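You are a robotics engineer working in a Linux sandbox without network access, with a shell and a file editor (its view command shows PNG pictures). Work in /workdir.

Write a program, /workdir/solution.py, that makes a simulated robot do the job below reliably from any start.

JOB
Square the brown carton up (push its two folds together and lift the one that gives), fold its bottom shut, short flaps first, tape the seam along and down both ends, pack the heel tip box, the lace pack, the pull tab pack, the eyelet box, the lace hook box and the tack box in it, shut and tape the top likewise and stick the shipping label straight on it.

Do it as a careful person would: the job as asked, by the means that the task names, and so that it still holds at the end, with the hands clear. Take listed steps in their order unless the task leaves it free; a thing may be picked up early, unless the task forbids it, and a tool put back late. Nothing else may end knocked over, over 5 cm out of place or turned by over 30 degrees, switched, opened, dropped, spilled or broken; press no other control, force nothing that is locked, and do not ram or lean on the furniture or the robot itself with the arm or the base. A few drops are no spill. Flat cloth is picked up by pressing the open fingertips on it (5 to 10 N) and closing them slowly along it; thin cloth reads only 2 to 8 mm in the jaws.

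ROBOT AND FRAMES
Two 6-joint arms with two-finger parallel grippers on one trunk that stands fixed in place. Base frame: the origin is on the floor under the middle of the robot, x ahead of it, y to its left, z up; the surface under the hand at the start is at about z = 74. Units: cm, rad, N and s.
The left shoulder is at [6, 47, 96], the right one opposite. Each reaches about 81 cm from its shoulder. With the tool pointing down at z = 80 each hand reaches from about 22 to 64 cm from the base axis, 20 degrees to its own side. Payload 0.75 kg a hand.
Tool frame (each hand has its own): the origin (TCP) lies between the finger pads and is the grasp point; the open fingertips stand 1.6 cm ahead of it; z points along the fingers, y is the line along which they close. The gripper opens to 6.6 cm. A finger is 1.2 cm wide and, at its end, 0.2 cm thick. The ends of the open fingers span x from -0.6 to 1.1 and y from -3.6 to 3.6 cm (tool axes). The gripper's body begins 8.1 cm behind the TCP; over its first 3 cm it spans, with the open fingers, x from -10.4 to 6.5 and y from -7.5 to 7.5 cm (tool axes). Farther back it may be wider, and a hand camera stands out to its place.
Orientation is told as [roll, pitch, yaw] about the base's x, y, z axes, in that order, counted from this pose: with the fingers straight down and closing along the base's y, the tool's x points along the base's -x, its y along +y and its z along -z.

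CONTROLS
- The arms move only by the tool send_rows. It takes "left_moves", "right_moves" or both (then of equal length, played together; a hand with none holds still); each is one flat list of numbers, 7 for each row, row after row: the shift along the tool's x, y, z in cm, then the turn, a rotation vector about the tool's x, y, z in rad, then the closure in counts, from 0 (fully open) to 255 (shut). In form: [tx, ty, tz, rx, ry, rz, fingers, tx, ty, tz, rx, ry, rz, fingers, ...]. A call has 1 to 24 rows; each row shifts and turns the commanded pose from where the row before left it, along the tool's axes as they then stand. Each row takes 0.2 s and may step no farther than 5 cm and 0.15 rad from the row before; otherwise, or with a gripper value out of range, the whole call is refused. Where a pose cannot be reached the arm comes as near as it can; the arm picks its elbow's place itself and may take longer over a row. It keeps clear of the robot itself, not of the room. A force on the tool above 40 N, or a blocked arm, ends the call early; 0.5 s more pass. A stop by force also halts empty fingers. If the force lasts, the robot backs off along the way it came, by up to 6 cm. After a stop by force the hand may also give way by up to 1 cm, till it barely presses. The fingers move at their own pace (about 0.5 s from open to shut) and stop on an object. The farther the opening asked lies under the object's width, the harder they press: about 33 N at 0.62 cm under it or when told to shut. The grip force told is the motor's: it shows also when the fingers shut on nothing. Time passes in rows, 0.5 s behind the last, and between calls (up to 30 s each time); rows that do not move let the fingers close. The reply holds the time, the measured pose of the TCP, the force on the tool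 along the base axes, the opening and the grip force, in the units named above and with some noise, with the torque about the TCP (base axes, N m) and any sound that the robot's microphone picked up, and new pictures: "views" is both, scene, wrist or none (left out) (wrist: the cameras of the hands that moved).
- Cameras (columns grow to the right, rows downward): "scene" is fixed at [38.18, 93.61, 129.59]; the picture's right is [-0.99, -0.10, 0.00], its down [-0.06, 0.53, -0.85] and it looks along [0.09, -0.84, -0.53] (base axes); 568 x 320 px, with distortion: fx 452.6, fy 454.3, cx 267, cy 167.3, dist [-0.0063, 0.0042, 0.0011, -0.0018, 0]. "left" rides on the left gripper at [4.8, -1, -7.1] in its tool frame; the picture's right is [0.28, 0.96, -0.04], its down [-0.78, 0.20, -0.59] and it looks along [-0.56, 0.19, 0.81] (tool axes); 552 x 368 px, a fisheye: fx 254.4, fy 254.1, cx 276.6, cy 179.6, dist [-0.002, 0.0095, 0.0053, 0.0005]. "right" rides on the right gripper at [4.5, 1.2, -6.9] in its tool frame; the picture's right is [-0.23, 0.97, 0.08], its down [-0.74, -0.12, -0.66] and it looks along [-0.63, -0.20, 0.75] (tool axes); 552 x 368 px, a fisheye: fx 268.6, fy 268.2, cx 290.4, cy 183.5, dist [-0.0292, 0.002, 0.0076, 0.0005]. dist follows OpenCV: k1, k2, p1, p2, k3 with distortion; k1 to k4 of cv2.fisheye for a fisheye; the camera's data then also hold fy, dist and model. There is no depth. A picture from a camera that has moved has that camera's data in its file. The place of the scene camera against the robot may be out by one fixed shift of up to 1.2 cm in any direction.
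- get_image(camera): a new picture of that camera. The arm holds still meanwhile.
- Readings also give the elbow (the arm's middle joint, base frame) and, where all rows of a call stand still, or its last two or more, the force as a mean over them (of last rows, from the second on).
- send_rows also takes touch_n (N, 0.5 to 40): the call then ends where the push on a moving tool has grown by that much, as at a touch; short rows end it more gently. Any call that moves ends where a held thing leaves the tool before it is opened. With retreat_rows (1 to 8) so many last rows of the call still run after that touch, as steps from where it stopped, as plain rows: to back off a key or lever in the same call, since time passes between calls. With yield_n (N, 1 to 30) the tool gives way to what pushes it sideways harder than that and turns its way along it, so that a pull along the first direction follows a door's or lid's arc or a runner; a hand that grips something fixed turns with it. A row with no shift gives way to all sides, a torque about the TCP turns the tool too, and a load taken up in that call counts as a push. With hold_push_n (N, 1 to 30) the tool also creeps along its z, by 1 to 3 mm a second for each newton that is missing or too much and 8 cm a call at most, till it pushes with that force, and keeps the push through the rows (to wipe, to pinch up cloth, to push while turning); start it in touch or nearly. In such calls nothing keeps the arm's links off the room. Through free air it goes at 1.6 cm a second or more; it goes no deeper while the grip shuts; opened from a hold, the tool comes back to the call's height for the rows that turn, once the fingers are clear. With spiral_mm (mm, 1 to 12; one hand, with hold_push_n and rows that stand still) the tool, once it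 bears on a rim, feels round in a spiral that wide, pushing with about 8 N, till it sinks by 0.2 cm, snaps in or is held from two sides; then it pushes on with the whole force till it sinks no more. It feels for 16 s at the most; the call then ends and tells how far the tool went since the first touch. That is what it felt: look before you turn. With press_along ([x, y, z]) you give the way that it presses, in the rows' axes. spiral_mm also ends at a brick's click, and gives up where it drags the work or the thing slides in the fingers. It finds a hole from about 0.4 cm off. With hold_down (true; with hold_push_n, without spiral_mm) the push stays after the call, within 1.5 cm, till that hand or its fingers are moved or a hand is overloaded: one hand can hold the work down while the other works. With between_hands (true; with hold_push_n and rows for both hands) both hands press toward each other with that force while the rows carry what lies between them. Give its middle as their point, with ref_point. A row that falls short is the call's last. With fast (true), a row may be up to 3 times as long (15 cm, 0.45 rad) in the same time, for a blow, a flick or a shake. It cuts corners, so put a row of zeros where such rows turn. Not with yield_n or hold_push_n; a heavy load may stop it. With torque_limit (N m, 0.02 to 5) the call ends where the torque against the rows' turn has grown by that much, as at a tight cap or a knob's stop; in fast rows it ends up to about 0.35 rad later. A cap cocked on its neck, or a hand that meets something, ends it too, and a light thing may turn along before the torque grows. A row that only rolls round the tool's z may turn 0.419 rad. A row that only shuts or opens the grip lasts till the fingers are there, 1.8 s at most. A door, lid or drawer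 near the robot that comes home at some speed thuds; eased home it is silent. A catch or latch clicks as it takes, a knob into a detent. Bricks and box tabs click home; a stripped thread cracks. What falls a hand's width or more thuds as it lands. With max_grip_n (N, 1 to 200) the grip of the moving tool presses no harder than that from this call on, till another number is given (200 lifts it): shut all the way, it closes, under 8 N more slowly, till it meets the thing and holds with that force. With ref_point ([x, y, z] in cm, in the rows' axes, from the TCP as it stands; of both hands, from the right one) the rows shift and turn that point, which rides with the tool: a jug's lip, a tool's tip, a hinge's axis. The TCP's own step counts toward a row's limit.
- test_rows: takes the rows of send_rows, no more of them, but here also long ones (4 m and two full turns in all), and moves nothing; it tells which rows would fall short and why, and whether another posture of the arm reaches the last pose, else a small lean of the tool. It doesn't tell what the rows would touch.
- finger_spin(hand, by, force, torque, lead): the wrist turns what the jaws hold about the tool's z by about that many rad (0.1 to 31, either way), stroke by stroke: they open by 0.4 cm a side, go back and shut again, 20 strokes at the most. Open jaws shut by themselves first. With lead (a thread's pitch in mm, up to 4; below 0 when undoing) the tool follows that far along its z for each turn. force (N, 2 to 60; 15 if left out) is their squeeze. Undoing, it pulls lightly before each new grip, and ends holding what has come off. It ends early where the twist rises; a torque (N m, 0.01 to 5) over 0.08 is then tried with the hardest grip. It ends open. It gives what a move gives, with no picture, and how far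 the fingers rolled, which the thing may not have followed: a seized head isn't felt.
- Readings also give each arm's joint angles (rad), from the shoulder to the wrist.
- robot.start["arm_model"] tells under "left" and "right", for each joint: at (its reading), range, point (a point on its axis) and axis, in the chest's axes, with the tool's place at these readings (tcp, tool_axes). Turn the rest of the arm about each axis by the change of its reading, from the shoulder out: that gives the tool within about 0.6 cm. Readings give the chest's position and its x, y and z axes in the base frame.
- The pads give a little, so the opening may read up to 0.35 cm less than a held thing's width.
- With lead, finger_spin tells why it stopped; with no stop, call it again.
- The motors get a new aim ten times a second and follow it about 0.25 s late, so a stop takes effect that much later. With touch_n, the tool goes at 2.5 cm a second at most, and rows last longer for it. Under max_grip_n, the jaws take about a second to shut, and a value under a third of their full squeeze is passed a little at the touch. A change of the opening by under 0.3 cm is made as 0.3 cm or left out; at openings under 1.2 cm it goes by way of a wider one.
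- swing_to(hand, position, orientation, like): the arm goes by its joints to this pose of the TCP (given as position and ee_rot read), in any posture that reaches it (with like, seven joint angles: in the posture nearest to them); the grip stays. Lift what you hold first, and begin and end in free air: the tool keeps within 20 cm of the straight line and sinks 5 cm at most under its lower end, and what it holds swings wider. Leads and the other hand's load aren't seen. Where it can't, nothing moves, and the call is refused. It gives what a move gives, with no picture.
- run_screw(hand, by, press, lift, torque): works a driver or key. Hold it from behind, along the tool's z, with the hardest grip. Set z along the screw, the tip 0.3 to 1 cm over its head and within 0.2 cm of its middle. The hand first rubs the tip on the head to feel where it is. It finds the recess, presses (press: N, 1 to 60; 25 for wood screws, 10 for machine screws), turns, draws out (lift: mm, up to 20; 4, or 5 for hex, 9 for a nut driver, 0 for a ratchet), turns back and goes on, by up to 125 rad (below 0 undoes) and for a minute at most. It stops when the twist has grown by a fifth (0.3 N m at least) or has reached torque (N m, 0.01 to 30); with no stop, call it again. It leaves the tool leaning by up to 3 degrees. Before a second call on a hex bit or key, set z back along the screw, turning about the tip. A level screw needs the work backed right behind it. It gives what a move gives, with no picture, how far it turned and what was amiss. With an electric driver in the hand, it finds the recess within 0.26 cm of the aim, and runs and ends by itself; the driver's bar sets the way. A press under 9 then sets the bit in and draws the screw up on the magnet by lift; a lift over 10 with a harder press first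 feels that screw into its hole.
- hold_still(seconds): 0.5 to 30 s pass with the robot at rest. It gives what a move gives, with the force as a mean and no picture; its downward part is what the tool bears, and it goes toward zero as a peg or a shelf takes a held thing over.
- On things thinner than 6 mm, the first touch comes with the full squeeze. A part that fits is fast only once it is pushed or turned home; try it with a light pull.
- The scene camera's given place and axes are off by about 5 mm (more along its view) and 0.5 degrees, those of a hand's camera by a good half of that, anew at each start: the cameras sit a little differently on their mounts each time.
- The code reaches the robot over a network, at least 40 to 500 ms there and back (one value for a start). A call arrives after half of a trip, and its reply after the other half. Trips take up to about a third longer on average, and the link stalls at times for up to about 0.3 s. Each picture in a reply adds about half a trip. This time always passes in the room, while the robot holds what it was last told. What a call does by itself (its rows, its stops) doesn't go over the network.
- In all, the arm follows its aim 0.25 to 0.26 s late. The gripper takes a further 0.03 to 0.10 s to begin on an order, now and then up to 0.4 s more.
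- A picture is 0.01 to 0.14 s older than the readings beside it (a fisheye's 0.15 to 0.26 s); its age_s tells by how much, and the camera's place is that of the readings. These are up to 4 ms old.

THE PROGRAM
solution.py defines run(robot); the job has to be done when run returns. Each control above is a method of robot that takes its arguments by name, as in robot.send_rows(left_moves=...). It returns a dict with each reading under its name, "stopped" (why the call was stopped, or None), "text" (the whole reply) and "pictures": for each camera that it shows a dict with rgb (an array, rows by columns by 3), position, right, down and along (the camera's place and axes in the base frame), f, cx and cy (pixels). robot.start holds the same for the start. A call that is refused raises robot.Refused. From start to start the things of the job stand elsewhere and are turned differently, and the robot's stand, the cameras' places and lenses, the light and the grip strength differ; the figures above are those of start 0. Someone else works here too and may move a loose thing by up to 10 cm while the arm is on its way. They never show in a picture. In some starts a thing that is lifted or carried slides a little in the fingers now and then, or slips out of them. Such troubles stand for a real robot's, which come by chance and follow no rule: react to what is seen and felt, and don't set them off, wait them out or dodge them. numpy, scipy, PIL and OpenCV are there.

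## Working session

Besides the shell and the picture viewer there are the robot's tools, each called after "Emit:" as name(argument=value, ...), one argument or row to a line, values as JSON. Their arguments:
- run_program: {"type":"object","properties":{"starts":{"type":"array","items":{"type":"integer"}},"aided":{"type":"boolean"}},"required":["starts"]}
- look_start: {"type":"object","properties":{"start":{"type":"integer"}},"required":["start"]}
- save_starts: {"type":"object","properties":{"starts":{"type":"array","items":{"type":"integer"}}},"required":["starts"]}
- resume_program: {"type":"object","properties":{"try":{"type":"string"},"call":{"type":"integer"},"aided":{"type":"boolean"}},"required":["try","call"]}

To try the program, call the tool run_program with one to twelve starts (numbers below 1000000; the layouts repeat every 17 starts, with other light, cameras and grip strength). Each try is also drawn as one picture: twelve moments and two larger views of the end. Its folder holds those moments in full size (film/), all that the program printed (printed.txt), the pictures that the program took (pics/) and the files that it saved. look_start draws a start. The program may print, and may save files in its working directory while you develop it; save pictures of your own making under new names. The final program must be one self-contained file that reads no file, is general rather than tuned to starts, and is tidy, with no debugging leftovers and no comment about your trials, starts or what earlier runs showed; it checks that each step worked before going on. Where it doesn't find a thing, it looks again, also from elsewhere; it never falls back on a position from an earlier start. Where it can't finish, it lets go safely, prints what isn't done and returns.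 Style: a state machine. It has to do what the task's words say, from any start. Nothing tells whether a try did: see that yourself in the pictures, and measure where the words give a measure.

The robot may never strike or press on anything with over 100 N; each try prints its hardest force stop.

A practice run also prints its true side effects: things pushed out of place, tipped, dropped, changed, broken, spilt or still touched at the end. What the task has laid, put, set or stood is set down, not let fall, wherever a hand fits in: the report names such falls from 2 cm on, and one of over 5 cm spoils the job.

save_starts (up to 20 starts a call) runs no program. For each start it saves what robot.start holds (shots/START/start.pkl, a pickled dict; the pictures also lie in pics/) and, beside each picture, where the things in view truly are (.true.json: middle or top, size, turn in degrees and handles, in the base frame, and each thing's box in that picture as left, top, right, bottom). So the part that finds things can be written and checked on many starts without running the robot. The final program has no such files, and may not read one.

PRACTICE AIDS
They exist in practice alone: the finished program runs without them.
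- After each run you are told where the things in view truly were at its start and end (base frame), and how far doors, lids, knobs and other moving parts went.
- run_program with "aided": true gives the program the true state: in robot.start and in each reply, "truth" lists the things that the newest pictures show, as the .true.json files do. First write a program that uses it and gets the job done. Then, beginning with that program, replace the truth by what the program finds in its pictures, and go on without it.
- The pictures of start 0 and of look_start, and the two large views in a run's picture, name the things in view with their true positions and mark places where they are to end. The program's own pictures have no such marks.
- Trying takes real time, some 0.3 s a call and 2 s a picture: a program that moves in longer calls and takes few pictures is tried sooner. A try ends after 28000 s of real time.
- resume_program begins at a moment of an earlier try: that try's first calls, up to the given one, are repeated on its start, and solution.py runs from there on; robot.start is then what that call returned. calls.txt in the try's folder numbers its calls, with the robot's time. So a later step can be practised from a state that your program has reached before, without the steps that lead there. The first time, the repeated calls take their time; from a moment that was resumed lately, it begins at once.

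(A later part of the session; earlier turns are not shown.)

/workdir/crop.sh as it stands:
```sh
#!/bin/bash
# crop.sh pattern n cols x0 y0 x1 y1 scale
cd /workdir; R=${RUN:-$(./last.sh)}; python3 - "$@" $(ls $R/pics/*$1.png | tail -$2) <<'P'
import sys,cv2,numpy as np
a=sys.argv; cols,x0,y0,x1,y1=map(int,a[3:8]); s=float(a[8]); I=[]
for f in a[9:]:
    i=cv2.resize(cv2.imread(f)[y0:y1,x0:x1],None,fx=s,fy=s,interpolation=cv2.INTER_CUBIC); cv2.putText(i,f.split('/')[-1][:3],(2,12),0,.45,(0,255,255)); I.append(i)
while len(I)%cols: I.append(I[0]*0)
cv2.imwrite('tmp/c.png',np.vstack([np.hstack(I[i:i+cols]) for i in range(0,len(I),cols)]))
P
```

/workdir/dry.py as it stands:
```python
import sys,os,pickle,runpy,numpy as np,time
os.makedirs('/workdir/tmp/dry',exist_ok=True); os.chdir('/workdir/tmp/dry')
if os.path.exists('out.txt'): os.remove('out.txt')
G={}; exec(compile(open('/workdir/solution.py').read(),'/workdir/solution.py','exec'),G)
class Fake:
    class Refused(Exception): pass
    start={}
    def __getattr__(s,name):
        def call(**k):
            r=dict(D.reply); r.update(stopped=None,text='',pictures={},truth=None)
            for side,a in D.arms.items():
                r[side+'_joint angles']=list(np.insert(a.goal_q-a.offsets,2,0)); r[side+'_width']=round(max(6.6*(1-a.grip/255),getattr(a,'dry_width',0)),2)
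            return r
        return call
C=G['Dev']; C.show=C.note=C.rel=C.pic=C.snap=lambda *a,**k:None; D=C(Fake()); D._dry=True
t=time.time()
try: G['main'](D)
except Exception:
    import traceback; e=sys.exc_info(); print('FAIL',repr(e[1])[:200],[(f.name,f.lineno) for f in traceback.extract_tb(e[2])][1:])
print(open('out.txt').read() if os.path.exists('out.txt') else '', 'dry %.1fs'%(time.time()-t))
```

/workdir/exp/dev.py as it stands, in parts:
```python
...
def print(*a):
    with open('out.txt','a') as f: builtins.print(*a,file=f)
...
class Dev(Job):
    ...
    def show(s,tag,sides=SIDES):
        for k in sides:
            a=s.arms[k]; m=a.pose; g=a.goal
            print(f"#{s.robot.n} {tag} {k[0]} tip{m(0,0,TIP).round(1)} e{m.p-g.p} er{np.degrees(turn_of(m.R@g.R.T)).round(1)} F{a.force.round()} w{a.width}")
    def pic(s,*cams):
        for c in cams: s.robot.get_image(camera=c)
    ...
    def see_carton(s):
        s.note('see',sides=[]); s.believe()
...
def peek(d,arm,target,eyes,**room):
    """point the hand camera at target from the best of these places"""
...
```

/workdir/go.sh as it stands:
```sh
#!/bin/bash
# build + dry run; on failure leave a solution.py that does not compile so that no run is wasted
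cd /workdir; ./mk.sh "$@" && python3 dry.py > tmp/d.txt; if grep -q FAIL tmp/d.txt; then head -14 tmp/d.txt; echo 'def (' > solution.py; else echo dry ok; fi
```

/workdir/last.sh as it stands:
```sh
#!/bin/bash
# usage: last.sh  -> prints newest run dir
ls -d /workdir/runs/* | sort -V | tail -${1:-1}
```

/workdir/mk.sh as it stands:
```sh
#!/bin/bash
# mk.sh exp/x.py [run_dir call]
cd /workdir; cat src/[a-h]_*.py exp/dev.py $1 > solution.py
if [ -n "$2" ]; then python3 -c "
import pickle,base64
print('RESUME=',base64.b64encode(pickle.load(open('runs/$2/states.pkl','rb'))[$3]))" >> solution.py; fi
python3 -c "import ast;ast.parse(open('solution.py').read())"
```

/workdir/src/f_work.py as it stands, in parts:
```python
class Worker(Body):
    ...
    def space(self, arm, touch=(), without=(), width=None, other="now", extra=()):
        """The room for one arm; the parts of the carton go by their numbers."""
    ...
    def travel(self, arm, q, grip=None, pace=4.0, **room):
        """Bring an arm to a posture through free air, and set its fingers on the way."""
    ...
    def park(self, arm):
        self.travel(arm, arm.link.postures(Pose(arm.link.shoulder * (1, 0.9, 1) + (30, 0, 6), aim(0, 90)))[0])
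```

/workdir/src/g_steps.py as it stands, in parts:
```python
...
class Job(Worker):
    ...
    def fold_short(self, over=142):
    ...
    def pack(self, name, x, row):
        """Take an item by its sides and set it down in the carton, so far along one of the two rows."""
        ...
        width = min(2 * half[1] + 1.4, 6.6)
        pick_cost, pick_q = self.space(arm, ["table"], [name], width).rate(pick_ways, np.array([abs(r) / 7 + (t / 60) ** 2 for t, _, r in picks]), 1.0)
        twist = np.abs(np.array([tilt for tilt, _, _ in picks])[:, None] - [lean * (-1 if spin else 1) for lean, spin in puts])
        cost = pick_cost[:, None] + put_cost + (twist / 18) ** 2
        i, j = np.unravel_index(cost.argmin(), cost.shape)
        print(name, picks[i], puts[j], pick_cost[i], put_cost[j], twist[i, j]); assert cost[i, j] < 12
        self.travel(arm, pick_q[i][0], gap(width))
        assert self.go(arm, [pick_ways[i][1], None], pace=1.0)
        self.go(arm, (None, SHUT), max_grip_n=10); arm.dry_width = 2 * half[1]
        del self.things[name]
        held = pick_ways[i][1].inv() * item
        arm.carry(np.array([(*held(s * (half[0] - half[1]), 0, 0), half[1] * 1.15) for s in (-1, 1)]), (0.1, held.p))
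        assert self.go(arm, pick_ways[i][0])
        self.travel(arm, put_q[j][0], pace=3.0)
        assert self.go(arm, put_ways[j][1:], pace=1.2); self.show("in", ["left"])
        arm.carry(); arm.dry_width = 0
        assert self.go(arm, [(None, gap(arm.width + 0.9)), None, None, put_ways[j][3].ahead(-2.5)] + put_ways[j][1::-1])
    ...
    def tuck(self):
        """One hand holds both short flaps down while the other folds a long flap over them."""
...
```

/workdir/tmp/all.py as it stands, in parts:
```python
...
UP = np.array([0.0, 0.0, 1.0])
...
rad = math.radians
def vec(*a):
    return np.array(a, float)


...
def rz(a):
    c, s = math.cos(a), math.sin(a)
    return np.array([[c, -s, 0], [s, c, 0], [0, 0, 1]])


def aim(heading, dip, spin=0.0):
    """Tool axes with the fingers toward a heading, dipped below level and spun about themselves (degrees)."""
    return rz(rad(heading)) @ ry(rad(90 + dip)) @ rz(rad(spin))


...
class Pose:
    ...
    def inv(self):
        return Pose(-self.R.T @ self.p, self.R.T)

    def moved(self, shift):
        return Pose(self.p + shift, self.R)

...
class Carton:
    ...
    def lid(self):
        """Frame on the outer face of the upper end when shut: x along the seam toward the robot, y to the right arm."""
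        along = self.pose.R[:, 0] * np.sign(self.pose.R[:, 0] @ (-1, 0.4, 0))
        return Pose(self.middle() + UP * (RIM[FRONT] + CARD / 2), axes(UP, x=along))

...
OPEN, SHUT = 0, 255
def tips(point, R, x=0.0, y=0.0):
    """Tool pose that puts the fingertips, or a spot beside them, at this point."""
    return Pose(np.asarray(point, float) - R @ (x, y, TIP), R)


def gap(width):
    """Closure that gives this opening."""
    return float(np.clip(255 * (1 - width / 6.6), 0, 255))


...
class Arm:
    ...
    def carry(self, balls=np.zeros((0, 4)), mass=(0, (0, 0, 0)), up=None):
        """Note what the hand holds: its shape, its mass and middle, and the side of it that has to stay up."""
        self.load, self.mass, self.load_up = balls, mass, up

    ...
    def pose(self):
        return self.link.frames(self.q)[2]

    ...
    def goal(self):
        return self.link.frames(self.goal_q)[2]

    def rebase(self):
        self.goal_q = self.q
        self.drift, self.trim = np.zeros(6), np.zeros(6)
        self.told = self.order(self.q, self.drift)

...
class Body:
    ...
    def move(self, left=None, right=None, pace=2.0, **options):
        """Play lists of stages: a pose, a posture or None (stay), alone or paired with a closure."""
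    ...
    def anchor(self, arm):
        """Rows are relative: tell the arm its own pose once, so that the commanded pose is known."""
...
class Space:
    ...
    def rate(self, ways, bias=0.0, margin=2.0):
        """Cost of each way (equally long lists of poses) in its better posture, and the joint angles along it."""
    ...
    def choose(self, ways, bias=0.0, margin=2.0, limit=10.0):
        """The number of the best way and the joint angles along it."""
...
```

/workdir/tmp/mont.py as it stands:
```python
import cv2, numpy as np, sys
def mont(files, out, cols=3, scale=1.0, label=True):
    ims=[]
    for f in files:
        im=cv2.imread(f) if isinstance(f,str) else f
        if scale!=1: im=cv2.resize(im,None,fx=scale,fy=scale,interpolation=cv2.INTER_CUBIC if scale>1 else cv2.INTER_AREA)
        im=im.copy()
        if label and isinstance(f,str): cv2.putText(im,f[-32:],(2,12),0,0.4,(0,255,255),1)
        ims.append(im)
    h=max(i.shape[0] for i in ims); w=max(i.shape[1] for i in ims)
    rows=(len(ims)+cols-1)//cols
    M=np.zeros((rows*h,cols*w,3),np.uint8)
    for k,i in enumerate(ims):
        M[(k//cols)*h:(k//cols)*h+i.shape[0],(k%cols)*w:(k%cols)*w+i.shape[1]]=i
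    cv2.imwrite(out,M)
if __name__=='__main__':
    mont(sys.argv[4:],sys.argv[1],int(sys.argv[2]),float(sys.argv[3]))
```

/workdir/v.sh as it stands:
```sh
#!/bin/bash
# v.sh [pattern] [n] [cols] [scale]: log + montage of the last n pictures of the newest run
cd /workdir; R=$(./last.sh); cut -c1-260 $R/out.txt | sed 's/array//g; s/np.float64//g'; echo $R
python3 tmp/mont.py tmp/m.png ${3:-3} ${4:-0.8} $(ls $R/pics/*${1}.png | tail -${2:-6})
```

View /workdir/tmp/c.png

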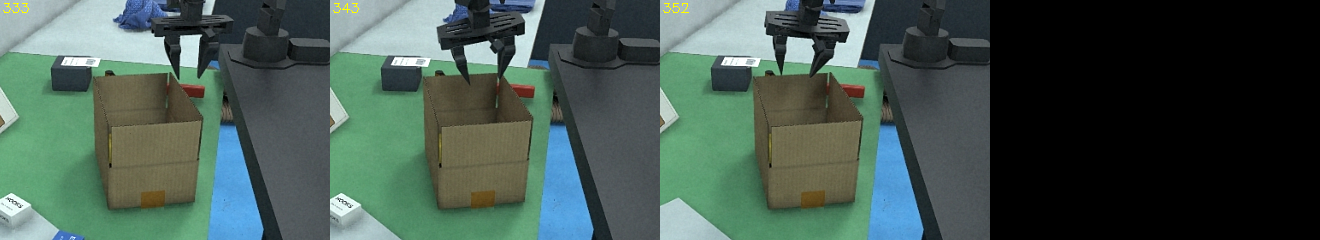

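```bash
cd /workdir && tail -12 runs/065_start0/calls.txt | cut -c1-200; python3 - <<'E'
import pickle,zlib
S=pickle.load(open('runs/065_start0/states.pkl','rb'))
for n in (289,290,291,292,293,297,298,299,300):
    st=pickle.loads(zlib.decompress(S[n])); r=st['reply']; print(n,r['t'],r['left_width'],r['left_grip_force'],r['left_position'])
E
python3 tmp/mont.py tmp/m.png 2 1.0 $(ls runs/065_start0/pics/*left.png | tail -1) $(ls runs/065_start0/film/* | tail -2|head -1); ls runs/065_start0/film
```

```text
290 480.4 s send_rows
291 481.6 s send_rows
292 485.3 s send_rows
293 489.8 s send_rows
294 493.4 s send_rows
295 493.5 s get_image
296 493.6 s get_image
297 497.4 s send_rows
298 499.4 s send_rows
299 501.1 s send_rows
300 503.3 s send_rows
301 504.1 s swing_to
289 478.4 6.23 0.1 [64.2, 27.36, 78.12]
290 480.4 4.71 7.8 [64.4, 27.21, 78.18]
291 481.6 4.71 7.9 [63.65, 27.75, 84.19]
292 485.3 4.71 8.4 [42.27, 8.91, 98.63]
293 489.8 4.74 9.2 [44.6, 9.87, 79.08]
297 497.4 5.64 0.1 [59.89, 44.59, 84.34]
298 499.4 5.64 0.0 [59.72, 44.24, 78.22]
299 501.1 4.22 9.1 [59.68, 44.26, 78.13]
300 503.3 2.42 0.1 [59.83, 44.88, 84.62]
00_353s.png
01_372s.png
02_392s.png
03_392s.png
04_413s.png
05_437s.png
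06_447s.png
07_473s.png
08_473s.png
09_473s.png
10_493s.png
11_504s.png
```

View /workdir/tmp/m.png

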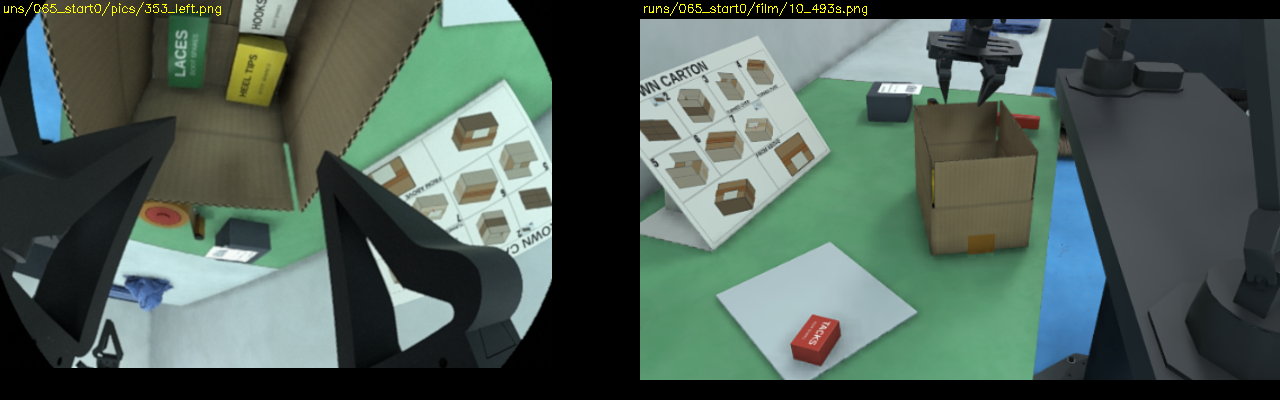

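```bash
cd /workdir && sed -i 's/max_grip_n=10/max_grip_n=15/' src/g_steps.py && cat > exp/k3.py <<'E'
def main(d):
    d.left.carry(); d.left.rebase(); d.anchor(d.left); d.move([(d.left.goal.moved(UP*3),OPEN)]); d.pic('left'); d.see_carton()
    floor=d.pack('tack box',-1.2,-1)
    peek(d,d.left,floor.p,[floor(-6,0,34)]); d.pic('left'); d.see_carton()
    d.things.pop('tack box',None)
    d.fold_short(122); d.see_carton(); d.things.pop('tack box',None)
    d.tuck()
E
./go.sh exp/k3.py 065_start0 301
```

```text
dry ok
```

Emit:
resume_program(
  try="065_start0",
  call=301,
  aided=true,
)

```text
start 0: the program ran to its end; ended at 585 s after 45 calls; force stops 0; side effects: none; picture: runs/066_start0/film.png
truly, at the start (base frame, cm): brown carton middle [41.6, 9.6, 74.2], turned -88.0 degrees; heel tip box middle [66.9, 41.7, 76.5], turned 143.0 degrees; brown carton inside top [37.1, 9.5, 82.9], turned -88.0 degrees; lace pack middle [59.4, 33.4, 75.9], turned 64.0 degrees; pull tab pack middle [72.6, 34.2, 75.8], turned 44.0 degrees; eyelet box middle [52.0, 36.4, 76.2], turned 74.0 degrees; lace hook box middle [63.9, 26.4, 76.2], turned 145.0 degrees; tack box middle [59.4, 44.3, 76.1], turned 78.0 degrees; shipping label middle [62.0, -42.8, 81.6], turned -89.0 degrees; brown carton back bottom flap middle [32.7, -7.7, 75.2], turned to 0.0 degrees (shut 90.0, open 0.0); brown carton front bottom flap middle [32.2, 9.3, 74.2], turned to 0.0 degrees (shut 90.0, open 0.0); brown carton left bottom flap middle [32.5, 12.8, 74.9], turned to 0.0 degrees (shut 90.0, open 0.0); brown carton back wall middle [42.1, -7.4, 75.2], turned to 178.0 degrees (shut 90.0, open 0.0); brown carton left wall middle [41.5, 13.1, 74.9], turned to 2.0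 degrees (shut 90.0, open 0.0); brown carton back top flap middle [51.5, -7.1, 75.2], turned to 0.0 degrees (shut 90.0, open 0.0); brown carton front top flap middle [51.0, 9.9, 74.2], turned to 0.0 degrees (shut 90.0, open 0.0)
truly, at the end (base frame, cm): brown carton middle [49.1, 10.4, 79.3], turned -74.0 degrees; heel tip box middle [47.0, 1.6, 76.6], turned 105.0 degrees; brown carton inside top [40.8, 8.0, 74.8], turned -74.0 degrees; lace pack middle [39.0, 0.5, 76.1], turned 108.0 degrees; pull tab pack middle [42.5, 16.4, 75.9], turned 107.0 degrees; eyelet box middle [35.1, 14.6, 76.4], turned -75.0 degrees; lace hook box middle [44.5, 9.1, 76.0], turned 112.0 degrees; tack box middle [36.7, 8.1, 76.1], turned 105.0 degrees; shipping label middle [62.0, -42.8, 81.6], turned -89.0 degrees; brown carton front top flap middle [49.1, 10.4, 88.7], turned to -0.1 degrees (shut 90.0, open 0.0); brown carton back top flap middle [35.7, 6.6, 87.0], turned to 52.2 degrees (shut 90.0, open 0.0); brown carton right top flap middle [42.9, 0.4, 84.1], turned to 87.6 degrees (shut 90.0, open 0.0); brown carton back wall middle [32.4, 5.6, 79.3], turned to 90.3 degrees (shut 90.0, open 0.0); brown carton left top flap middle [38.7, 15.6, 84.2], turned to 87.3 degrees (shut 90.0, open 0.0); brown carton right wall middle [44.1, -3.7, 79.3], turned to 89.7 degrees (shut 90.0, open 0.0); brown carton back bottom flap middle [36.6, 6.8, 74.2], turned to 90.0 degrees (shut 90.0, open 0.0)
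truly, parts that move: brown carton back bottom flap turns from 90 (shut) to 0 (open) degrees: 0 at the start, 0 to 90.2 on the way, 90 at the end; brown carton front bottom flap turns from 90 (shut) to 0 (open) degrees: 0 at the start, 0 to 90.1 on the way, 90 at the end; brown carton left bottom flap turns from 90 (shut) to 0 (open) degrees: 0 at the start, 0 to 89.9 on the way, 89.8 at the end; brown carton back wall turns from 90 (shut) to 0 (open) degrees: 178 at the start, 90.2 to 178 on the way, 90.3 at the end; brown carton left wall turns from 90 (shut) to 0 (open) degrees: 2 at the start, 2 to 89.8 on the way, 89.8 at the end; brown carton back top flap turns from 90 (shut) to 0 (open) degrees: 0 at the start, 0 to 90.3 on the way, 52.2 at the end; brown carton front top flap turns from 90 (shut) to 0 (open) degrees: 0 at the start, -0.1 to 0 on the way, -0.1 at the end; brown carton left top flap turns from 90 (shut) to 0 (open) degrees: -0.1 at the start, -0.1 to 119.6 on the way, 87.3 at the end
```

```bash
cd /workdir && ./v.sh 'left' 1 1 1 | grep -v "^tuck" | sed 's/x\[.*corner//'; ./crop.sh scene 12 4 150 0 480 240 1.0
```

```text
    TRUE mid[41.3  7.8 79.4]  89.8 flaps[90 90 90 90  0  0  0  0]
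tack box (9, 180, 0) (8, 0) 0.028755958001702848 0.08553657430830156 1
#311 in l tip[37.5  7.8 77. ] e[ 0.03 -0.05  0.25] er[-0.1  0.1 -0.1] F[-7.  5.  8.] w4.22
    TRUE mid[41.3  7.8 79.4]  89.8 flaps[90 90 90 90  0  0  0  0]
   pair ((1.522244864577969), np.int64(12), np.int64(3)) 0.2949980642691238 1.227246800308845
#320 over l tip[39.7 14.4 81.8] e[ 0.12 -0.26  0.45] er[-0.4 -0.8  0.3] F[-9.  9.  5.] w6.57
#320 over r tip[43.1  0.9 81.7] e[-0.06  0.39  0.53] er[ 0.8 -0.1 -0.3] F[-13. -12.   5.] w6.57
    TRUE mid[41.3  7.8 79.4]  89.8 flaps[ 90  90  90  90   0 119   0 120]
    TRUE mid[41.3  7.8 79.4]  89.8 flaps[90 90 90 90  0 71  0 72]
#326 wedged l tip[45.   8.6 83.4] e[ 0.02 -0.1   0.71] er[-0.5 -0.7 -0.1] F[ 2. -2. 10.] w5.86
#326 wedged r tip[30.8 -2.2 90.7] e[ 0.12 -0.02 -0.01] er[-0.3  0.1 -0.2] F[1. 1. 5.] w0.0
    TRUE mid[41.3  7.8 79.4]  89.8 flaps[90 90 90 90  0 89  0 84]
#328 push r tip[33.8 -1.5 90.5] e[ 0.14 -0.06 -0.12] er[-0.7  0.1 -0.1] F[ -4. -11.   4.] w0.0
    TRUE mid[41.3  7.8 79.4]  89.8 flaps[90 90 90 90  0 90  0 85]
#330 push r tip[35.8 -0.2 90.2] e[-0.8   0.39 -0.14] er[0.1 0.1 0.9] F[-12. -14.   4.] w0.0
    TRUE mid[41.5  7.7 79.4]  89.8 flaps[90 90 90 90  0 90 15 85]
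#332 push r tip[37.7  0.2 89.4] e[-0.71  0.41  0.01] er[-0.1 -0.   0.9] F[-13. -14.   5.] w0.0
    TRUE mid[41.5  7.8 79.4]  89.8 flaps[90 90 90 90  0 90 34 85]
#334 push r tip[39.3  0.6 88.1] e[-0.53  0.46  0.28] er[ 0.2 -0.2  1. ] F[-13. -15.   4.] w0.0
    TRUE mid[41.6  7.8 79.4]  89.8 flaps[90 90 90 90  0 92 54 87]
#336 push r tip[40.2  0.9 86.3] e[-0.32  0.51  0.44] er[0.2 0.  0.7] F[-12. -15.   5.] w0.0
    TRUE mid[41.6  7.8 79.4]  89.8 flaps[90 90 90 90  0 94 75 89]
#338 push r tip[40.5  1.  84.9] e[-0.22  0.55  0.67] er[ 0.9 -0.5  0.7] F[-10. -14.   7.] w0.0
    TRUE mid[41.6  7.8 79.4]  89.8 flaps[90 90 90 90  0 94 90 90]
#340 push r tip[40.5  1.  84.8] e[-0.07  0.58  1.41] er[ 1.1 -1.1  0.6] F[-1.  4. 19.] w0.0
    TRUE mid[41.6  7.8 79.4]  89.8 flaps[90 90 90 90  0 95 90 90]
    TRUE mid[41.5  8.  79.4]  89.7 flaps[90 90 90 90  0 90 90 90]
    TRUE mid[41.5  8.  79.4]  89.7 flaps[90 90 90 90  0 88 52 87]
/workdir/runs/066_start0
```

View /workdir/tmp/c.png

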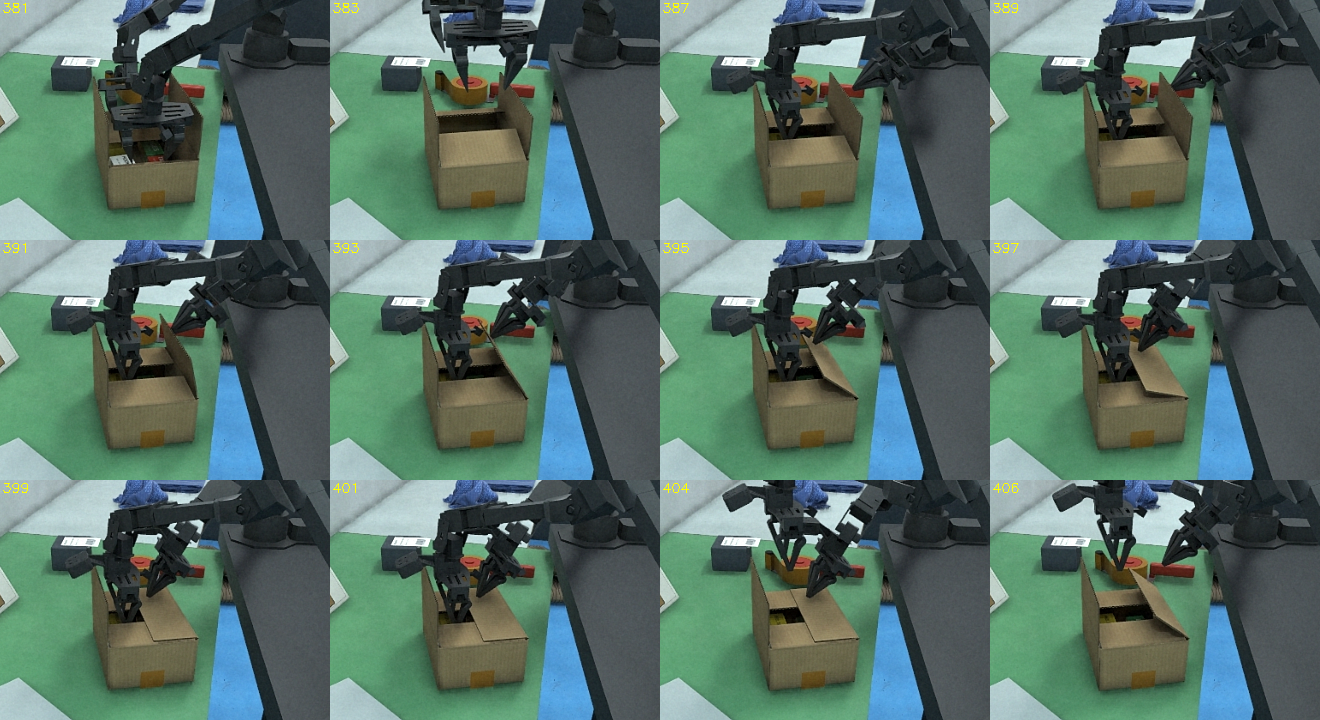

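```bash
cd /workdir && python3 - <<'E'
import pickle,numpy as np
Ls=pickle.load(open('tmp/layouts.pkl','rb'))
print(Ls[0]['shipping label']); print(Ls[0]['label feeder'])
for k,L in Ls.items():
    if k>16: continue
    a=L.get('shipping label'); f=L.get('label feeder'); g=L.get('red tape gun'); b=L.get('spares board'); c=L['brown carton']
    s=lambda t:(t and (*np.round(t['centre'][:2]).astype(int).tolist(),int(t['yaw'])))
    print(k,'lab',s(a),a and a['size'],'feed',s(f),f and f['size'],a and f and round(float(np.hypot(*np.subtract(a['centre'],f['centre'])[:2])),1),'gun',s(g),'board',s(b),'cart',s(c))
E
```

```text
{'name': 'shipping label', 'centre': [62.0, -42.8, 81.6], 'size': [7.6, 11.4, 0.0], 'yaw': -89.0, 'tilt': 0, 'foot_top_z': [81.5, 81.6]}Traceback (most recent call last):
  File "<stdin>", line 3, in <module>
KeyError: 'label feeder'
```

```bash
cd /workdir && python3 - <<'E'
import pickle,numpy as np
Ls=pickle.load(open('tmp/layouts.pkl','rb'))
for k,L in Ls.items():
    if k>16: continue
    a=L.get('shipping label'); f=L.get('label feeder'); g=L.get('red tape gun'); b=L.get('spares board'); c=L['brown carton']
    s=lambda t:(t and (*np.round(t['centre'][:2]).astype(int).tolist(),int(t['yaw'])))
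    print(k,'lab',s(a),a and a['size'][:2],'feed',s(f),f and f['size'],a and f and round(float(np.hypot(*np.subtract(a['centre'],f['centre'])[:2])),1),'gun',s(g),'board',s(b),'cart',s(c))
E
cat > exp/l1.py <<'E'
def main(d):
    R=d.right; d.see_carton(); t=d.T['shipping label']; lab=Pose(t['centre']+d.shift,rz(rad(t['yaw']+90)))
    d.things['label feeder']=[(lab*Pose((2.6,0,-3.8)),(5.5,5,3.75))]; d.things.pop('shipping label',None)
    peek(d,R,lab(-3,0,-1),[lab(-14,-10,4),lab(-14,10,5)]); d.pic('right')
    def g(x,z,dip,spin): return lab*tips((x,0,z),aim(0,dip,spin),0.25)
    opts=[(dip,spin) for dip in(10,15,20,25) for spin in(90,270)]
    ways=[[g(-9,1.5,*o),g(-4.4,0,*o)] for o in opts]
    i,q=d.space(R,['label feeder'],width=3).choose(ways,[o[0]/20 for o in opts],margin=1.2); print(opts[i]); d.v['o']=opts[i]; d.v['lab']=lab
    def chk(tag):
        d.pic('scene','right'); t=d._fresh.get('shipping label'); d.show(tag,['right'])
        if t: print('    ',lab.inv()(t['centre']+d.shift),t['yaw'],t['tilt'],t['size'],t['foot_top_z'])
    d.travel(R,q[0],gap(3)); chk('near'); d.move(right=ways[i][1],pace=1); d.move(right=(None,SHUT)); chk('shut')
    for x,z in((-4.4,1),(-4.6,3),(-5.5,6),(-8,9),(-12,12)):
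        d.move(right=g(x,z,*opts[i]),pace=.6); chk('up')
E
./go.sh exp/l1.py 049_start0 190
```

```text
0 lab (62, -43, -89) [7.6, 11.4] feed None None None gun None board None cart (42, 10, -88)
1 lab (73, -24, -78) [7.6, 11.4] feed None None None gun None board (32, 44, 30) cart (44, 16, -77)
2 lab (72, -33, -95) [7.6, 11.4] feed None None None gun None board None cart (41, 12, -68)
3 lab (72, -28, -101) [7.6, 11.4] feed None None None gun None board None cart (44, 9, -90)
4 lab (67, -41, -96) [7.6, 11.4] feed None None None gun None board None cart (50, 12, -107)
5 lab (77, -36, -56) [7.6, 11.4] feed None None None gun None board None cart (43, 4, -98)
6 lab (64, -24, -61) [7.6, 11.4] feed None None None gun None board None cart (34, 18, -72)
7 lab (76, -35, -49) [7.6, 11.4] feed None None None gun None board (45, 32, 138) cart (43, -1, -71)
8 lab (78, -36, -86) [7.6, 11.4] feed None None None gun None board None cart (43, -6, -76)
dry okTraceback (most recent call last):
  File "<stdin>", line 5, in <module>
KeyError: 'brown carton'
```

Emit:
resume_program(
  try="049_start0",
  call=190,
  aided=true,
)

```text
start 0: the program ran to its end; ended at 314 s after 26 calls; force stops 0; side effects: order label is still touched; picture: runs/067_start0/film.png
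truly, at the start (base frame, cm): brown carton middle [41.6, 9.6, 74.2], turned -88.0 degrees; heel tip box middle [66.9, 41.7, 76.5], turned 143.0 degrees; brown carton inside top [37.1, 9.5, 82.9], turned -88.0 degrees; lace pack middle [59.4, 33.4, 75.9], turned 64.0 degrees; pull tab pack middle [72.6, 34.2, 75.8], turned 44.0 degrees; eyelet box middle [52.0, 36.4, 76.2], turned 74.0 degrees; lace hook box middle [63.9, 26.4, 76.2], turned 145.0 degrees; tack box middle [59.4, 44.3, 76.1], turned 78.0 degrees; shipping label middle [62.0, -42.8, 81.6], turned -89.0 degrees; brown carton back bottom flap middle [32.7, -7.7, 75.2], turned to 0.0 degrees (shut 90.0, open 0.0); brown carton front bottom flap middle [32.2, 9.3, 74.2], turned to 0.0 degrees (shut 90.0, open 0.0); brown carton left bottom flap middle [32.5, 12.8, 74.9], turned to 0.0 degrees (shut 90.0, open 0.0); brown carton back wall middle [42.1, -7.4, 75.2], turned to 178.0 degrees (shut 90.0, open 0.0); brown carton left wall middle [41.5, 13.1, 74.9], turned to 2.0 degrees (shut 90.0, open 0.0); brown carton back top flap middle [51.5, -7.1, 75.2], turned to 0.0 degrees (shut 90.0, open 0.0); brown carton front top flap middle [51.0, 9.9, 74.2], turned to 0.0 degrees (shut 90.0, open 0.0)
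truly, at the end (base frame, cm): heel tip box middle [66.9, 41.7, 76.5], turned 143.0 degrees; brown carton inside top [42.2, -9.7, 92.1], turned -36.0 degrees; lace pack middle [59.4, 33.4, 75.9], turned 64.0 degrees; pull tab pack middle [72.6, 34.2, 75.8], turned 44.0 degrees; eyelet box middle [52.0, 36.4, 76.2], turned 74.0 degrees; lace hook box middle [63.9, 26.4, 76.2], turned 145.0 degrees; tack box middle [59.4, 44.3, 76.1], turned 78.0 degrees; shipping label middle [53.5, -43.0, 90.8], turned -89.0 degrees; red tape gun middle [39.4, -33.7, 76.9], turned -6.0 degrees; label feeder middle [64.5, -42.8, 77.8], turned -89.0 degrees; brown carton front bottom flap middle [39.7, -13.2, 92.7], turned to 90.2 degrees (shut 90.0, open 0.0); brown carton front top flap middle [37.2, -16.6, 78.3], turned to 1.2 degrees (shut 90.0, open 0.0); brown carton back bottom flap middle [44.8, -6.1, 92.7], turned to 90.3 degrees (shut 90.0, open 0.0); spares board middle [62.6, 35.7, 74.3], turned -132.0 degrees; brown carton back wall middle [47.4, -2.7, 87.7], turned to 90.1 degrees (shut 90.0, open 0.0); brown carton back top flap middle [47.4, -2.6, 78.3], turned to -0.2 degrees (shut 90.0, open 0.0)
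truly, parts that move: brown carton back bottom flap turns from 90 (shut) to 0 (open) degrees: 0 at the start, 0 to 90.3 on the way, 90.3 at the end; brown carton front bottom flap turns from 90 (shut) to 0 (open) degrees: 0 at the start, 0 to 90.2 on the way, 90.2 at the end; brown carton left bottom flap turns from 90 (shut) to 0 (open) degrees: 0 at the start, 0 to 0 on the way, 0 at the end; brown carton back wall turns from 90 (shut) to 0 (open) degrees: 178 at the start, 90.1 to 178 on the way, 90.1 at the end; brown carton left wall turns from 90 (shut) to 0 (open) degrees: 2 at the start, 2 to 2 on the way, 2 at the end; brown carton back top flap turns from 90 (shut) to 0 (open) degrees: 0 at the start, -0.2 to 0 on the way, -0.2 at the end; brown carton front top flap turns from 90 (shut) to 0 (open) degrees: 0 at the start, 0 to 1.2 on the way, 1.2 at the end; brown carton right wall turns from 90 (shut) to 0 (open) degrees: 89.9 at the start, 89.9 to 89.9 on the way, 89.9 at the end
```

```bash
cd /workdir && ./v.sh 'right' 8 4 0.65; ./crop.sh scene 7 7 170 0 330 120 1.28; python3 -c "
import cv2,numpy as np
a=cv2.imread('tmp/m.png');b=cv2.imread('tmp/c.png');b=cv2.resize(b,(a.shape[1],b.shape[0]));cv2.imwrite('tmp/m.png',np.vstack([a,b]))"
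```

```text
    TRUE mid[43.  -9.6 87.8] x[ 0.81 -0.59 -0.  ] z[-0.  0. -1.] corner 89.9 flaps[90 90 90 90  1  0 -1  0]
(25, 270)
#197 near r tip[ 53.8 -43.   83.1] e[ 0.04 -0.29 -0.14] er[-0.1  0.3  0.1] F[ 4. -0.  7.] w2.98
     [0. 0. 0.] -89.0 0 [7.6, 11.4, 0.0] [81.5, 81.6]
#201 shut r tip[ 58.4 -42.7  82. ] e[ 0.05 -0.06  0.31] er[ 0.  -0.6  0.3] F[-16.   0.  12.] w0.12
     [ 0.1 -0.   0.5] -89.0 0 [7.6, 11.4, 0.0] [81.5, 82.6]
#204 up r tip[ 58.2 -42.7  82.7] e[-0.12 -0.11 -0.01] er[-0.1 -0.2  0.2] F[  8.   1. -12.] w0.0
     [-0.1 -0.2  0.8] -89.0 2 [7.6, 11.4, 0.0] [81.5, 83.3]
#207 up r tip[ 58.  -42.9  84.7] e[-0.18 -0.3  -0.02] er[-0.1 -0.2 -0.3] F[ 10.   1. -11.] w0.0
     [-0.51 -0.39  1.8 ] -89.0 20 [7.6, 11.4, 0.0] [81.5, 85.3]
#210 up r tip[ 57.2 -42.8  87.6] e[-0.05 -0.16 -0.1 ] er[0.  0.1 0.2] F[ 10.   1. -10.] w0.0
     [-2.1  -0.16  3.3 ] -89.0 39 [7.6, 11.4, 0.0] [81.6, 88.2]
#213 up r tip[ 54.7 -42.8  90.4] e[ 0.   -0.18 -0.25] er[-0.1 -0.1  0. ] F[ 10.   1. -10.] w0.0
     [-4.6  -0.22  6.2 ] -89.0 39 [7.6, 11.4, 0.0] [84.5, 91.1]
#216 up r tip[ 50.7 -42.8  93.6] e[ 0.01 -0.05 -0.15] er[ 0.1 -0.2  0.4] F[11.  4. -8.] w0.0
     [-8.5  -0.05  9.2 ] -89.0 39 [7.6, 11.4, 0.0] [87.5, 94.1]
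/workdir/runs/067_start0
```

View /workdir/tmp/m.png

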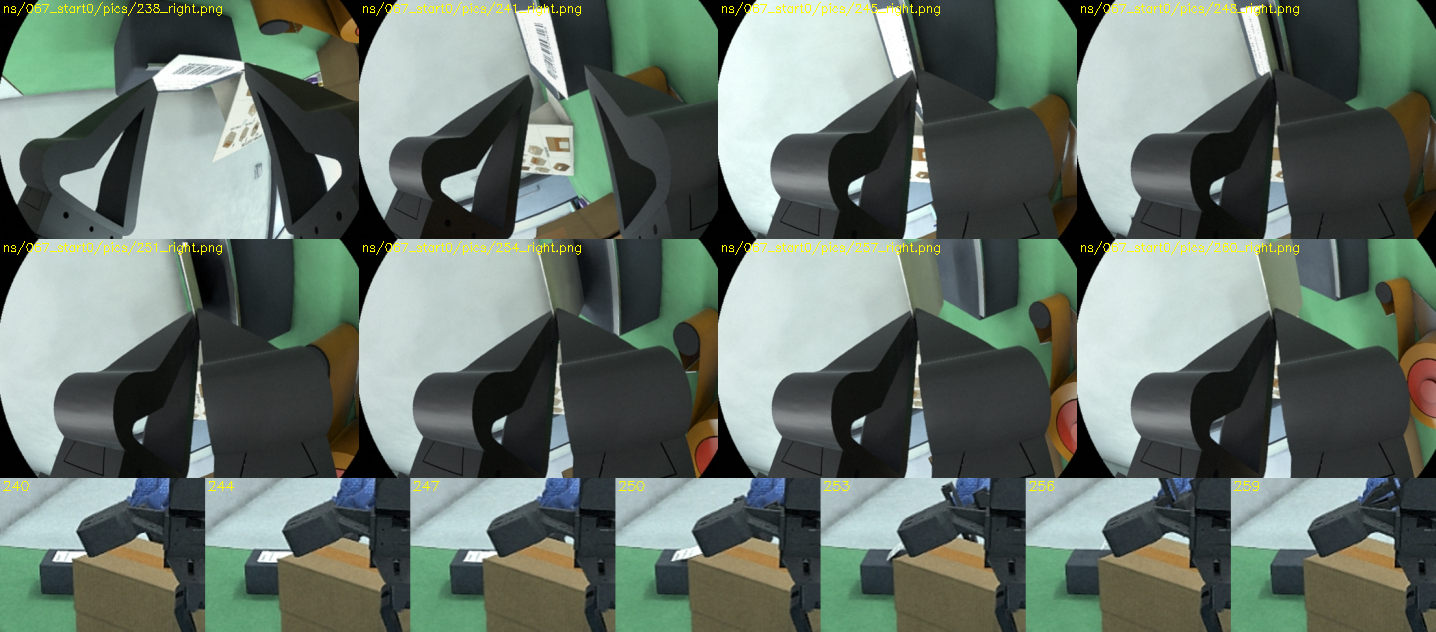

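```bash
cd /workdir && cat > exp/l2.py <<'E'
def main(d):
    R=d.right; lid=d.carton.lid(); spin=d.v['o'][1]
    up=vec(0,1,0)*np.sign(R.pose.R[2,1]); R.carry(np.array([(x,-up[1]*z*.25,z+1.6,2.2) for x in(-2,2) for z in(3,8)]),up=up)
    opts=[(h,y,dip) for h in(0,180) for y in(-3.9,3.9) for dip in(25,35)]
    def g(o,x,z,dd=0): return lid*Pose((0,o[1],0),rz(rad(o[0])))*tips((x,0,z),aim(0,o[2]+dd,spin),0.25)
    W=((-2.5,10),(-2.2,6.5),(-3.2,4.5),(-4.0,2.5),(-4.3,1.2),(-4.4,.6))
    ways=[[g(o,*w) for w in W] for o in opts]
    sp=d.space(R,['carton']); print(sp.rate(ways)[0]); i,q=sp.choose(ways,[o[2]/30 for o in opts]); o=opts[i]; print(o); lab=lid*Pose((0,o[1],0),rz(rad(o[0])))
    def chk(tag):
        d.pic('scene','right'); t=d._fresh.get('shipping label'); d.show(tag,['right'])
        if t: print('    ',lab.inv()(t['centre']+d.shift),t['yaw'],t['tilt'],np.array(t['foot_top_z'])+d.shift[2]-lab.p[2])
    d.travel(R,q[0],pace=2.5); chk('above')
    for p in ways[i][1:]: d.move(right=p,pace=.6); chk('down')
    d.move(right=[(g(o,-4.4,1.1),gap(1.4)),None,None]); chk('open')
    for x,z in((-5.4,1.1),(-6.5,1.1),(-9,2)): d.move(right=g(o,x,z),pace=.4); chk('back')
E
./go.sh exp/l2.py 067_start0 216; head -2 tmp/d.txt
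```

```text
dry ok
[  inf   inf 77.51 67.62   inf   inf  1.9   0.3 ]
(180, 3.9, 35)
```

Emit:
resume_program(
  try="067_start0",
  call=216,
  aided=true,
)

```text
start 0: the program ran to its end; ended at 338 s after 32 calls; force stops 0; side effects: order label is still touched; picture: runs/068_start0/film.png
truly, at the start (base frame, cm): brown carton middle [41.6, 9.6, 74.2], turned -88.0 degrees; heel tip box middle [66.9, 41.7, 76.5], turned 143.0 degrees; brown carton inside top [37.1, 9.5, 82.9], turned -88.0 degrees; lace pack middle [59.4, 33.4, 75.9], turned 64.0 degrees; pull tab pack middle [72.6, 34.2, 75.8], turned 44.0 degrees; eyelet box middle [52.0, 36.4, 76.2], turned 74.0 degrees; lace hook box middle [63.9, 26.4, 76.2], turned 145.0 degrees; tack box middle [59.4, 44.3, 76.1], turned 78.0 degrees; shipping label middle [62.0, -42.8, 81.6], turned -89.0 degrees; brown carton back bottom flap middle [32.7, -7.7, 75.2], turned to 0.0 degrees (shut 90.0, open 0.0); brown carton front bottom flap middle [32.2, 9.3, 74.2], turned to 0.0 degrees (shut 90.0, open 0.0); brown carton left bottom flap middle [32.5, 12.8, 74.9], turned to 0.0 degrees (shut 90.0, open 0.0); brown carton back wall middle [42.1, -7.4, 75.2], turned to 178.0 degrees (shut 90.0, open 0.0); brown carton left wall middle [41.5, 13.1, 74.9], turned to 2.0 degrees (shut 90.0, open 0.0); brown carton back top flap middle [51.5, -7.1, 75.2], turned to 0.0 degrees (shut 90.0, open 0.0); brown carton front top flap middle [51.0, 9.9, 74.2], turned to 0.0 degrees (shut 90.0, open 0.0)
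truly, at the end (base frame, cm): brown carton middle [31.7, -13.6, 87.7], turned -47.0 degrees; heel tip box middle [66.9, 41.7, 76.5], turned 143.0 degrees; brown carton inside top [38.1, -7.7, 92.1], turned -47.0 degrees; lace pack middle [59.4, 33.4, 75.9], turned 64.0 degrees; pull tab pack middle [72.6, 34.2, 75.8], turned 44.0 degrees; eyelet box middle [52.0, 36.4, 76.2], turned 74.0 degrees; lace hook box middle [63.9, 26.4, 76.2], turned 145.0 degrees; tack box middle [59.4, 44.3, 76.1], turned 78.0 degrees; shipping label middle [35.6, -10.7, 94.0], turned -137.0 degrees; brown carton left bottom flap middle [32.7, -1.9, 92.4], turned to 90.0 degrees (shut 90.0, open 0.0); brown carton front bottom flap middle [34.9, -10.7, 92.7], turned to 90.2 degrees (shut 90.0, open 0.0); brown carton back bottom flap middle [41.2, -4.7, 92.7], turned to 90.2 degrees (shut 90.0, open 0.0); brown carton left wall middle [29.7, 1.2, 87.7], turned to 89.9 degrees (shut 90.0, open 0.0); brown carton back wall middle [44.4, -1.7, 87.7], turned to 90.1 degrees (shut 90.0, open 0.0); brown carton front top flap middle [31.8, -13.6, 78.3], turned to 0.7 degrees (shut 90.0, open 0.0); brown carton left top flap middle [29.7, 1.2, 78.7], turned to -0.0 degrees (shut 90.0, open 0.0)
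truly, parts that move: brown carton back bottom flap turns from 90 (shut) to 0 (open) degrees: 0 at the start, 0 to 90.3 on the way, 90.2 at the end; brown carton front bottom flap turns from 90 (shut) to 0 (open) degrees: 0 at the start, 0 to 90.2 on the way, 90.2 at the end; brown carton left bottom flap turns from 90 (shut) to 0 (open) degrees: 0 at the start, 0 to 90 on the way, 90 at the end; brown carton back wall turns from 90 (shut) to 0 (open) degrees: 178 at the start, 90.1 to 178 on the way, 90.1 at the end; brown carton left wall turns from 90 (shut) to 0 (open) degrees: 2 at the start, 2 to 89.9 on the way, 89.9 at the end; brown carton back top flap turns from 90 (shut) to 0 (open) degrees: 0 at the start, -0.2 to 0.3 on the way, 0.3 at the end; brown carton front top flap turns from 90 (shut) to 0 (open) degrees: 0 at the start, 0 to 1.2 on the way, 0.7 at the end; brown carton right wall turns from 90 (shut) to 0 (open) degrees: 89.9 at the start, 89.9 to 89.9 on the way, 89.9 at the end
```

```bash
cd /workdir && ./v.sh 'right' 8 4 0.65; ./crop.sh scene 10 5 200 0 420 130 1.3
```

```text
[  inf   inf 77.51 67.62   inf   inf  1.9   0.3 ]
(180, 3.9, 35)
   TXT 217 right hand out of reach, approached as far as the arm can: row 8 (row 8: the arm can't take that pose from this posture; short by 0.6 cm and 0.017 rad)
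#221 above r tip[ 38.8 -11.2 103.4] e[-0.04 -0.04  0.31] er[-0.1 -0.1  0.1] F[ -6. -16.  -4.] w0.0
     [ 0.59 -0.04  7.15] -126.0 47 [ 3.15 11.05]
#224 down r tip[ 39.1 -11.3  99.5] e[-0.   -0.04 -0.06] er[-0.   0.   0.3] F[0. 2. 5.] w0.0
     [ 1.31 -0.01  3.55] -126.0 41 [-0.05  7.15]
#227 down r tip[ 38.2 -10.8  97.5] e[-0.01 -0.06 -0.05] er[ 0.1 -0.   0.1] F[1. 3. 5.] w0.0
     [ 0.95 -0.03  2.55] -126.0 28 [-0.05  5.25]
#230 down r tip[ 37.6 -10.3  95.3] e[-0.02 -0.05 -0.24] er[-0.  -0.   0.1] F[0. 1. 4.] w0.0
     [ 0.45 -0.02  1.55] -126.0 11 [-0.05  3.15]
#233 down r tip[ 37.4 -10.2  94.4] e[ 0.04 -0.13  0.1 ] er[-0.2 -0.3 -0.1] F[2. 5. 8.] w0.0
     [ 0.23 -0.06  1.05] -126.0 0 [-0.05  2.15]
#236 down r tip[ 37.4 -10.1  94.4] e[ 0.07 -0.07  0.71] er[-0.2 -0.8  0.1] F[-1. -0.  9.] w0.0
     [0.17 0.02 1.05] -126.0 0 [-0.05  2.05]
#239 open r tip[ 37.2 -10.   94.4] e[-0.08 -0.02  0.27] er[ 0.3 -0.1  0.1] F[ 2.  2. -8.] w1.4
     [-0.13 -0.07  0.75] -126.0 0 [-0.05  1.65]
#242 back r tip[36.3 -9.5 94.1] e[-0.12 -0.08 -0.05] er[-0.1  0.2  0.3] F[ -3. -17.  -1.] w1.4
     [-1.1  -0.28  0.65] -128.0 0 [-0.05  1.35]
#245 back r tip[35.7 -8.8 94.1] e[ 0.1   0.02 -0.08] er[-0.   0.1  0.1] F[ -3. -18.  -1.] w1.4
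     [-2.1  -0.26  0.65] -130.0 0 [-0.05  1.25]
#248 back r tip[33.7 -7.4 94.9] e[ 0.18 -0.1  -0.12] er[-0.1  0.  -0. ] F[ -3. -18.  -1.] w1.4
     [-4.76 -0.84  1.05] -137.0 0 [-0.05  2.25]
/workdir/runs/068_start0
```

View /workdir/tmp/c.png

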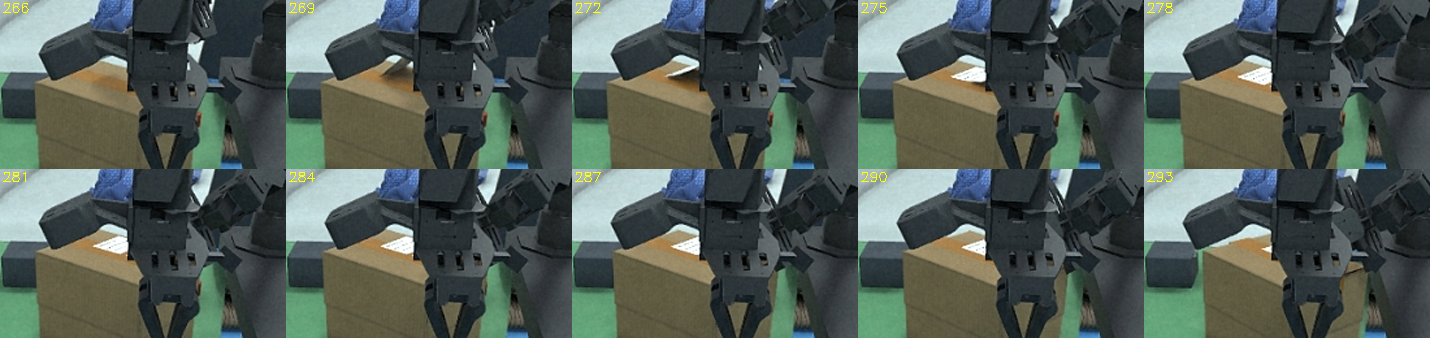

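```bash
cd /workdir && cat > exp/l3.py <<'E'
def main(d):
    R=d.right; L=d.left; lid=d.carton.lid(); spin=d.v['o'][1]; o=(180,3.9,35); lab=lid*Pose((0,o[1],0),rz(rad(o[0])))
    def g(x,z,dd=0): return lab*tips((x,0,z),aim(0,o[2]+dd,spin),0.25)
    def chk(tag):
        d.pic('left','right'); t=d._fresh.get('shipping label'); d.show(tag,['right'])
        if t: print('    ',lab.inv()(t['centre']+d.shift),t['yaw'],t['tilt'],np.array(t['foot_top_z'])+d.shift[2]-lab.p[2])
    opts=[(x,y,h,dp,s) for x,y in((0,-4.5),) for h in(90,115,140) for dp in(35,50,65) for s in(0,90,180,270)]
    ways=[[lid*tips((x,y,z),aim(h,dp,s),.25) for z in(4,-1)] for x,y,h,dp,s in opts]
    sp=d.space(L,['carton'],width=0); i,q=sp.choose(ways); print(opts[i],sp.cost); d.travel(L,q[0],SHUT); d.move(ways[i][1],pace=1)
    d.move(right=[(g(-4.4,1.3),gap(1.4)),None,None]); chk('open'); R.carry()
    for x,z in((-5.4,1.3),(-6.5,1.3),(-9,2)): d.move(right=g(x,z),pace=.4); chk('back')
    d.move(right=g(-10,8)); chk('off')
    opts=[(h,dp,s) for h in(0,45,90,135) for dp in(70,85) for s in(0,180)]
    ways=[[lab*tips((x,0,z),aim(h,dp,s),.25) for x in(3.8,0,-3.8) for z in(3,-1.2,3)] for h,dp,s in opts]
    d.move(d.left.goal.moved(UP*6)); d.park(L)
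    i,q=d.space(R,['carton'],width=3).choose(ways); d.travel(R,q[0],gap(3)); d.move(right=ways[i],pace=.6); chk('pressed'); d.see_carton()
E
./go.sh exp/l3.py 068_start0 236; head -2 tmp/d.txt
```

```text
dry ok
(0, -4.5, 140, 50, 270) 0.31229400627608994
 dry 0.2s
```

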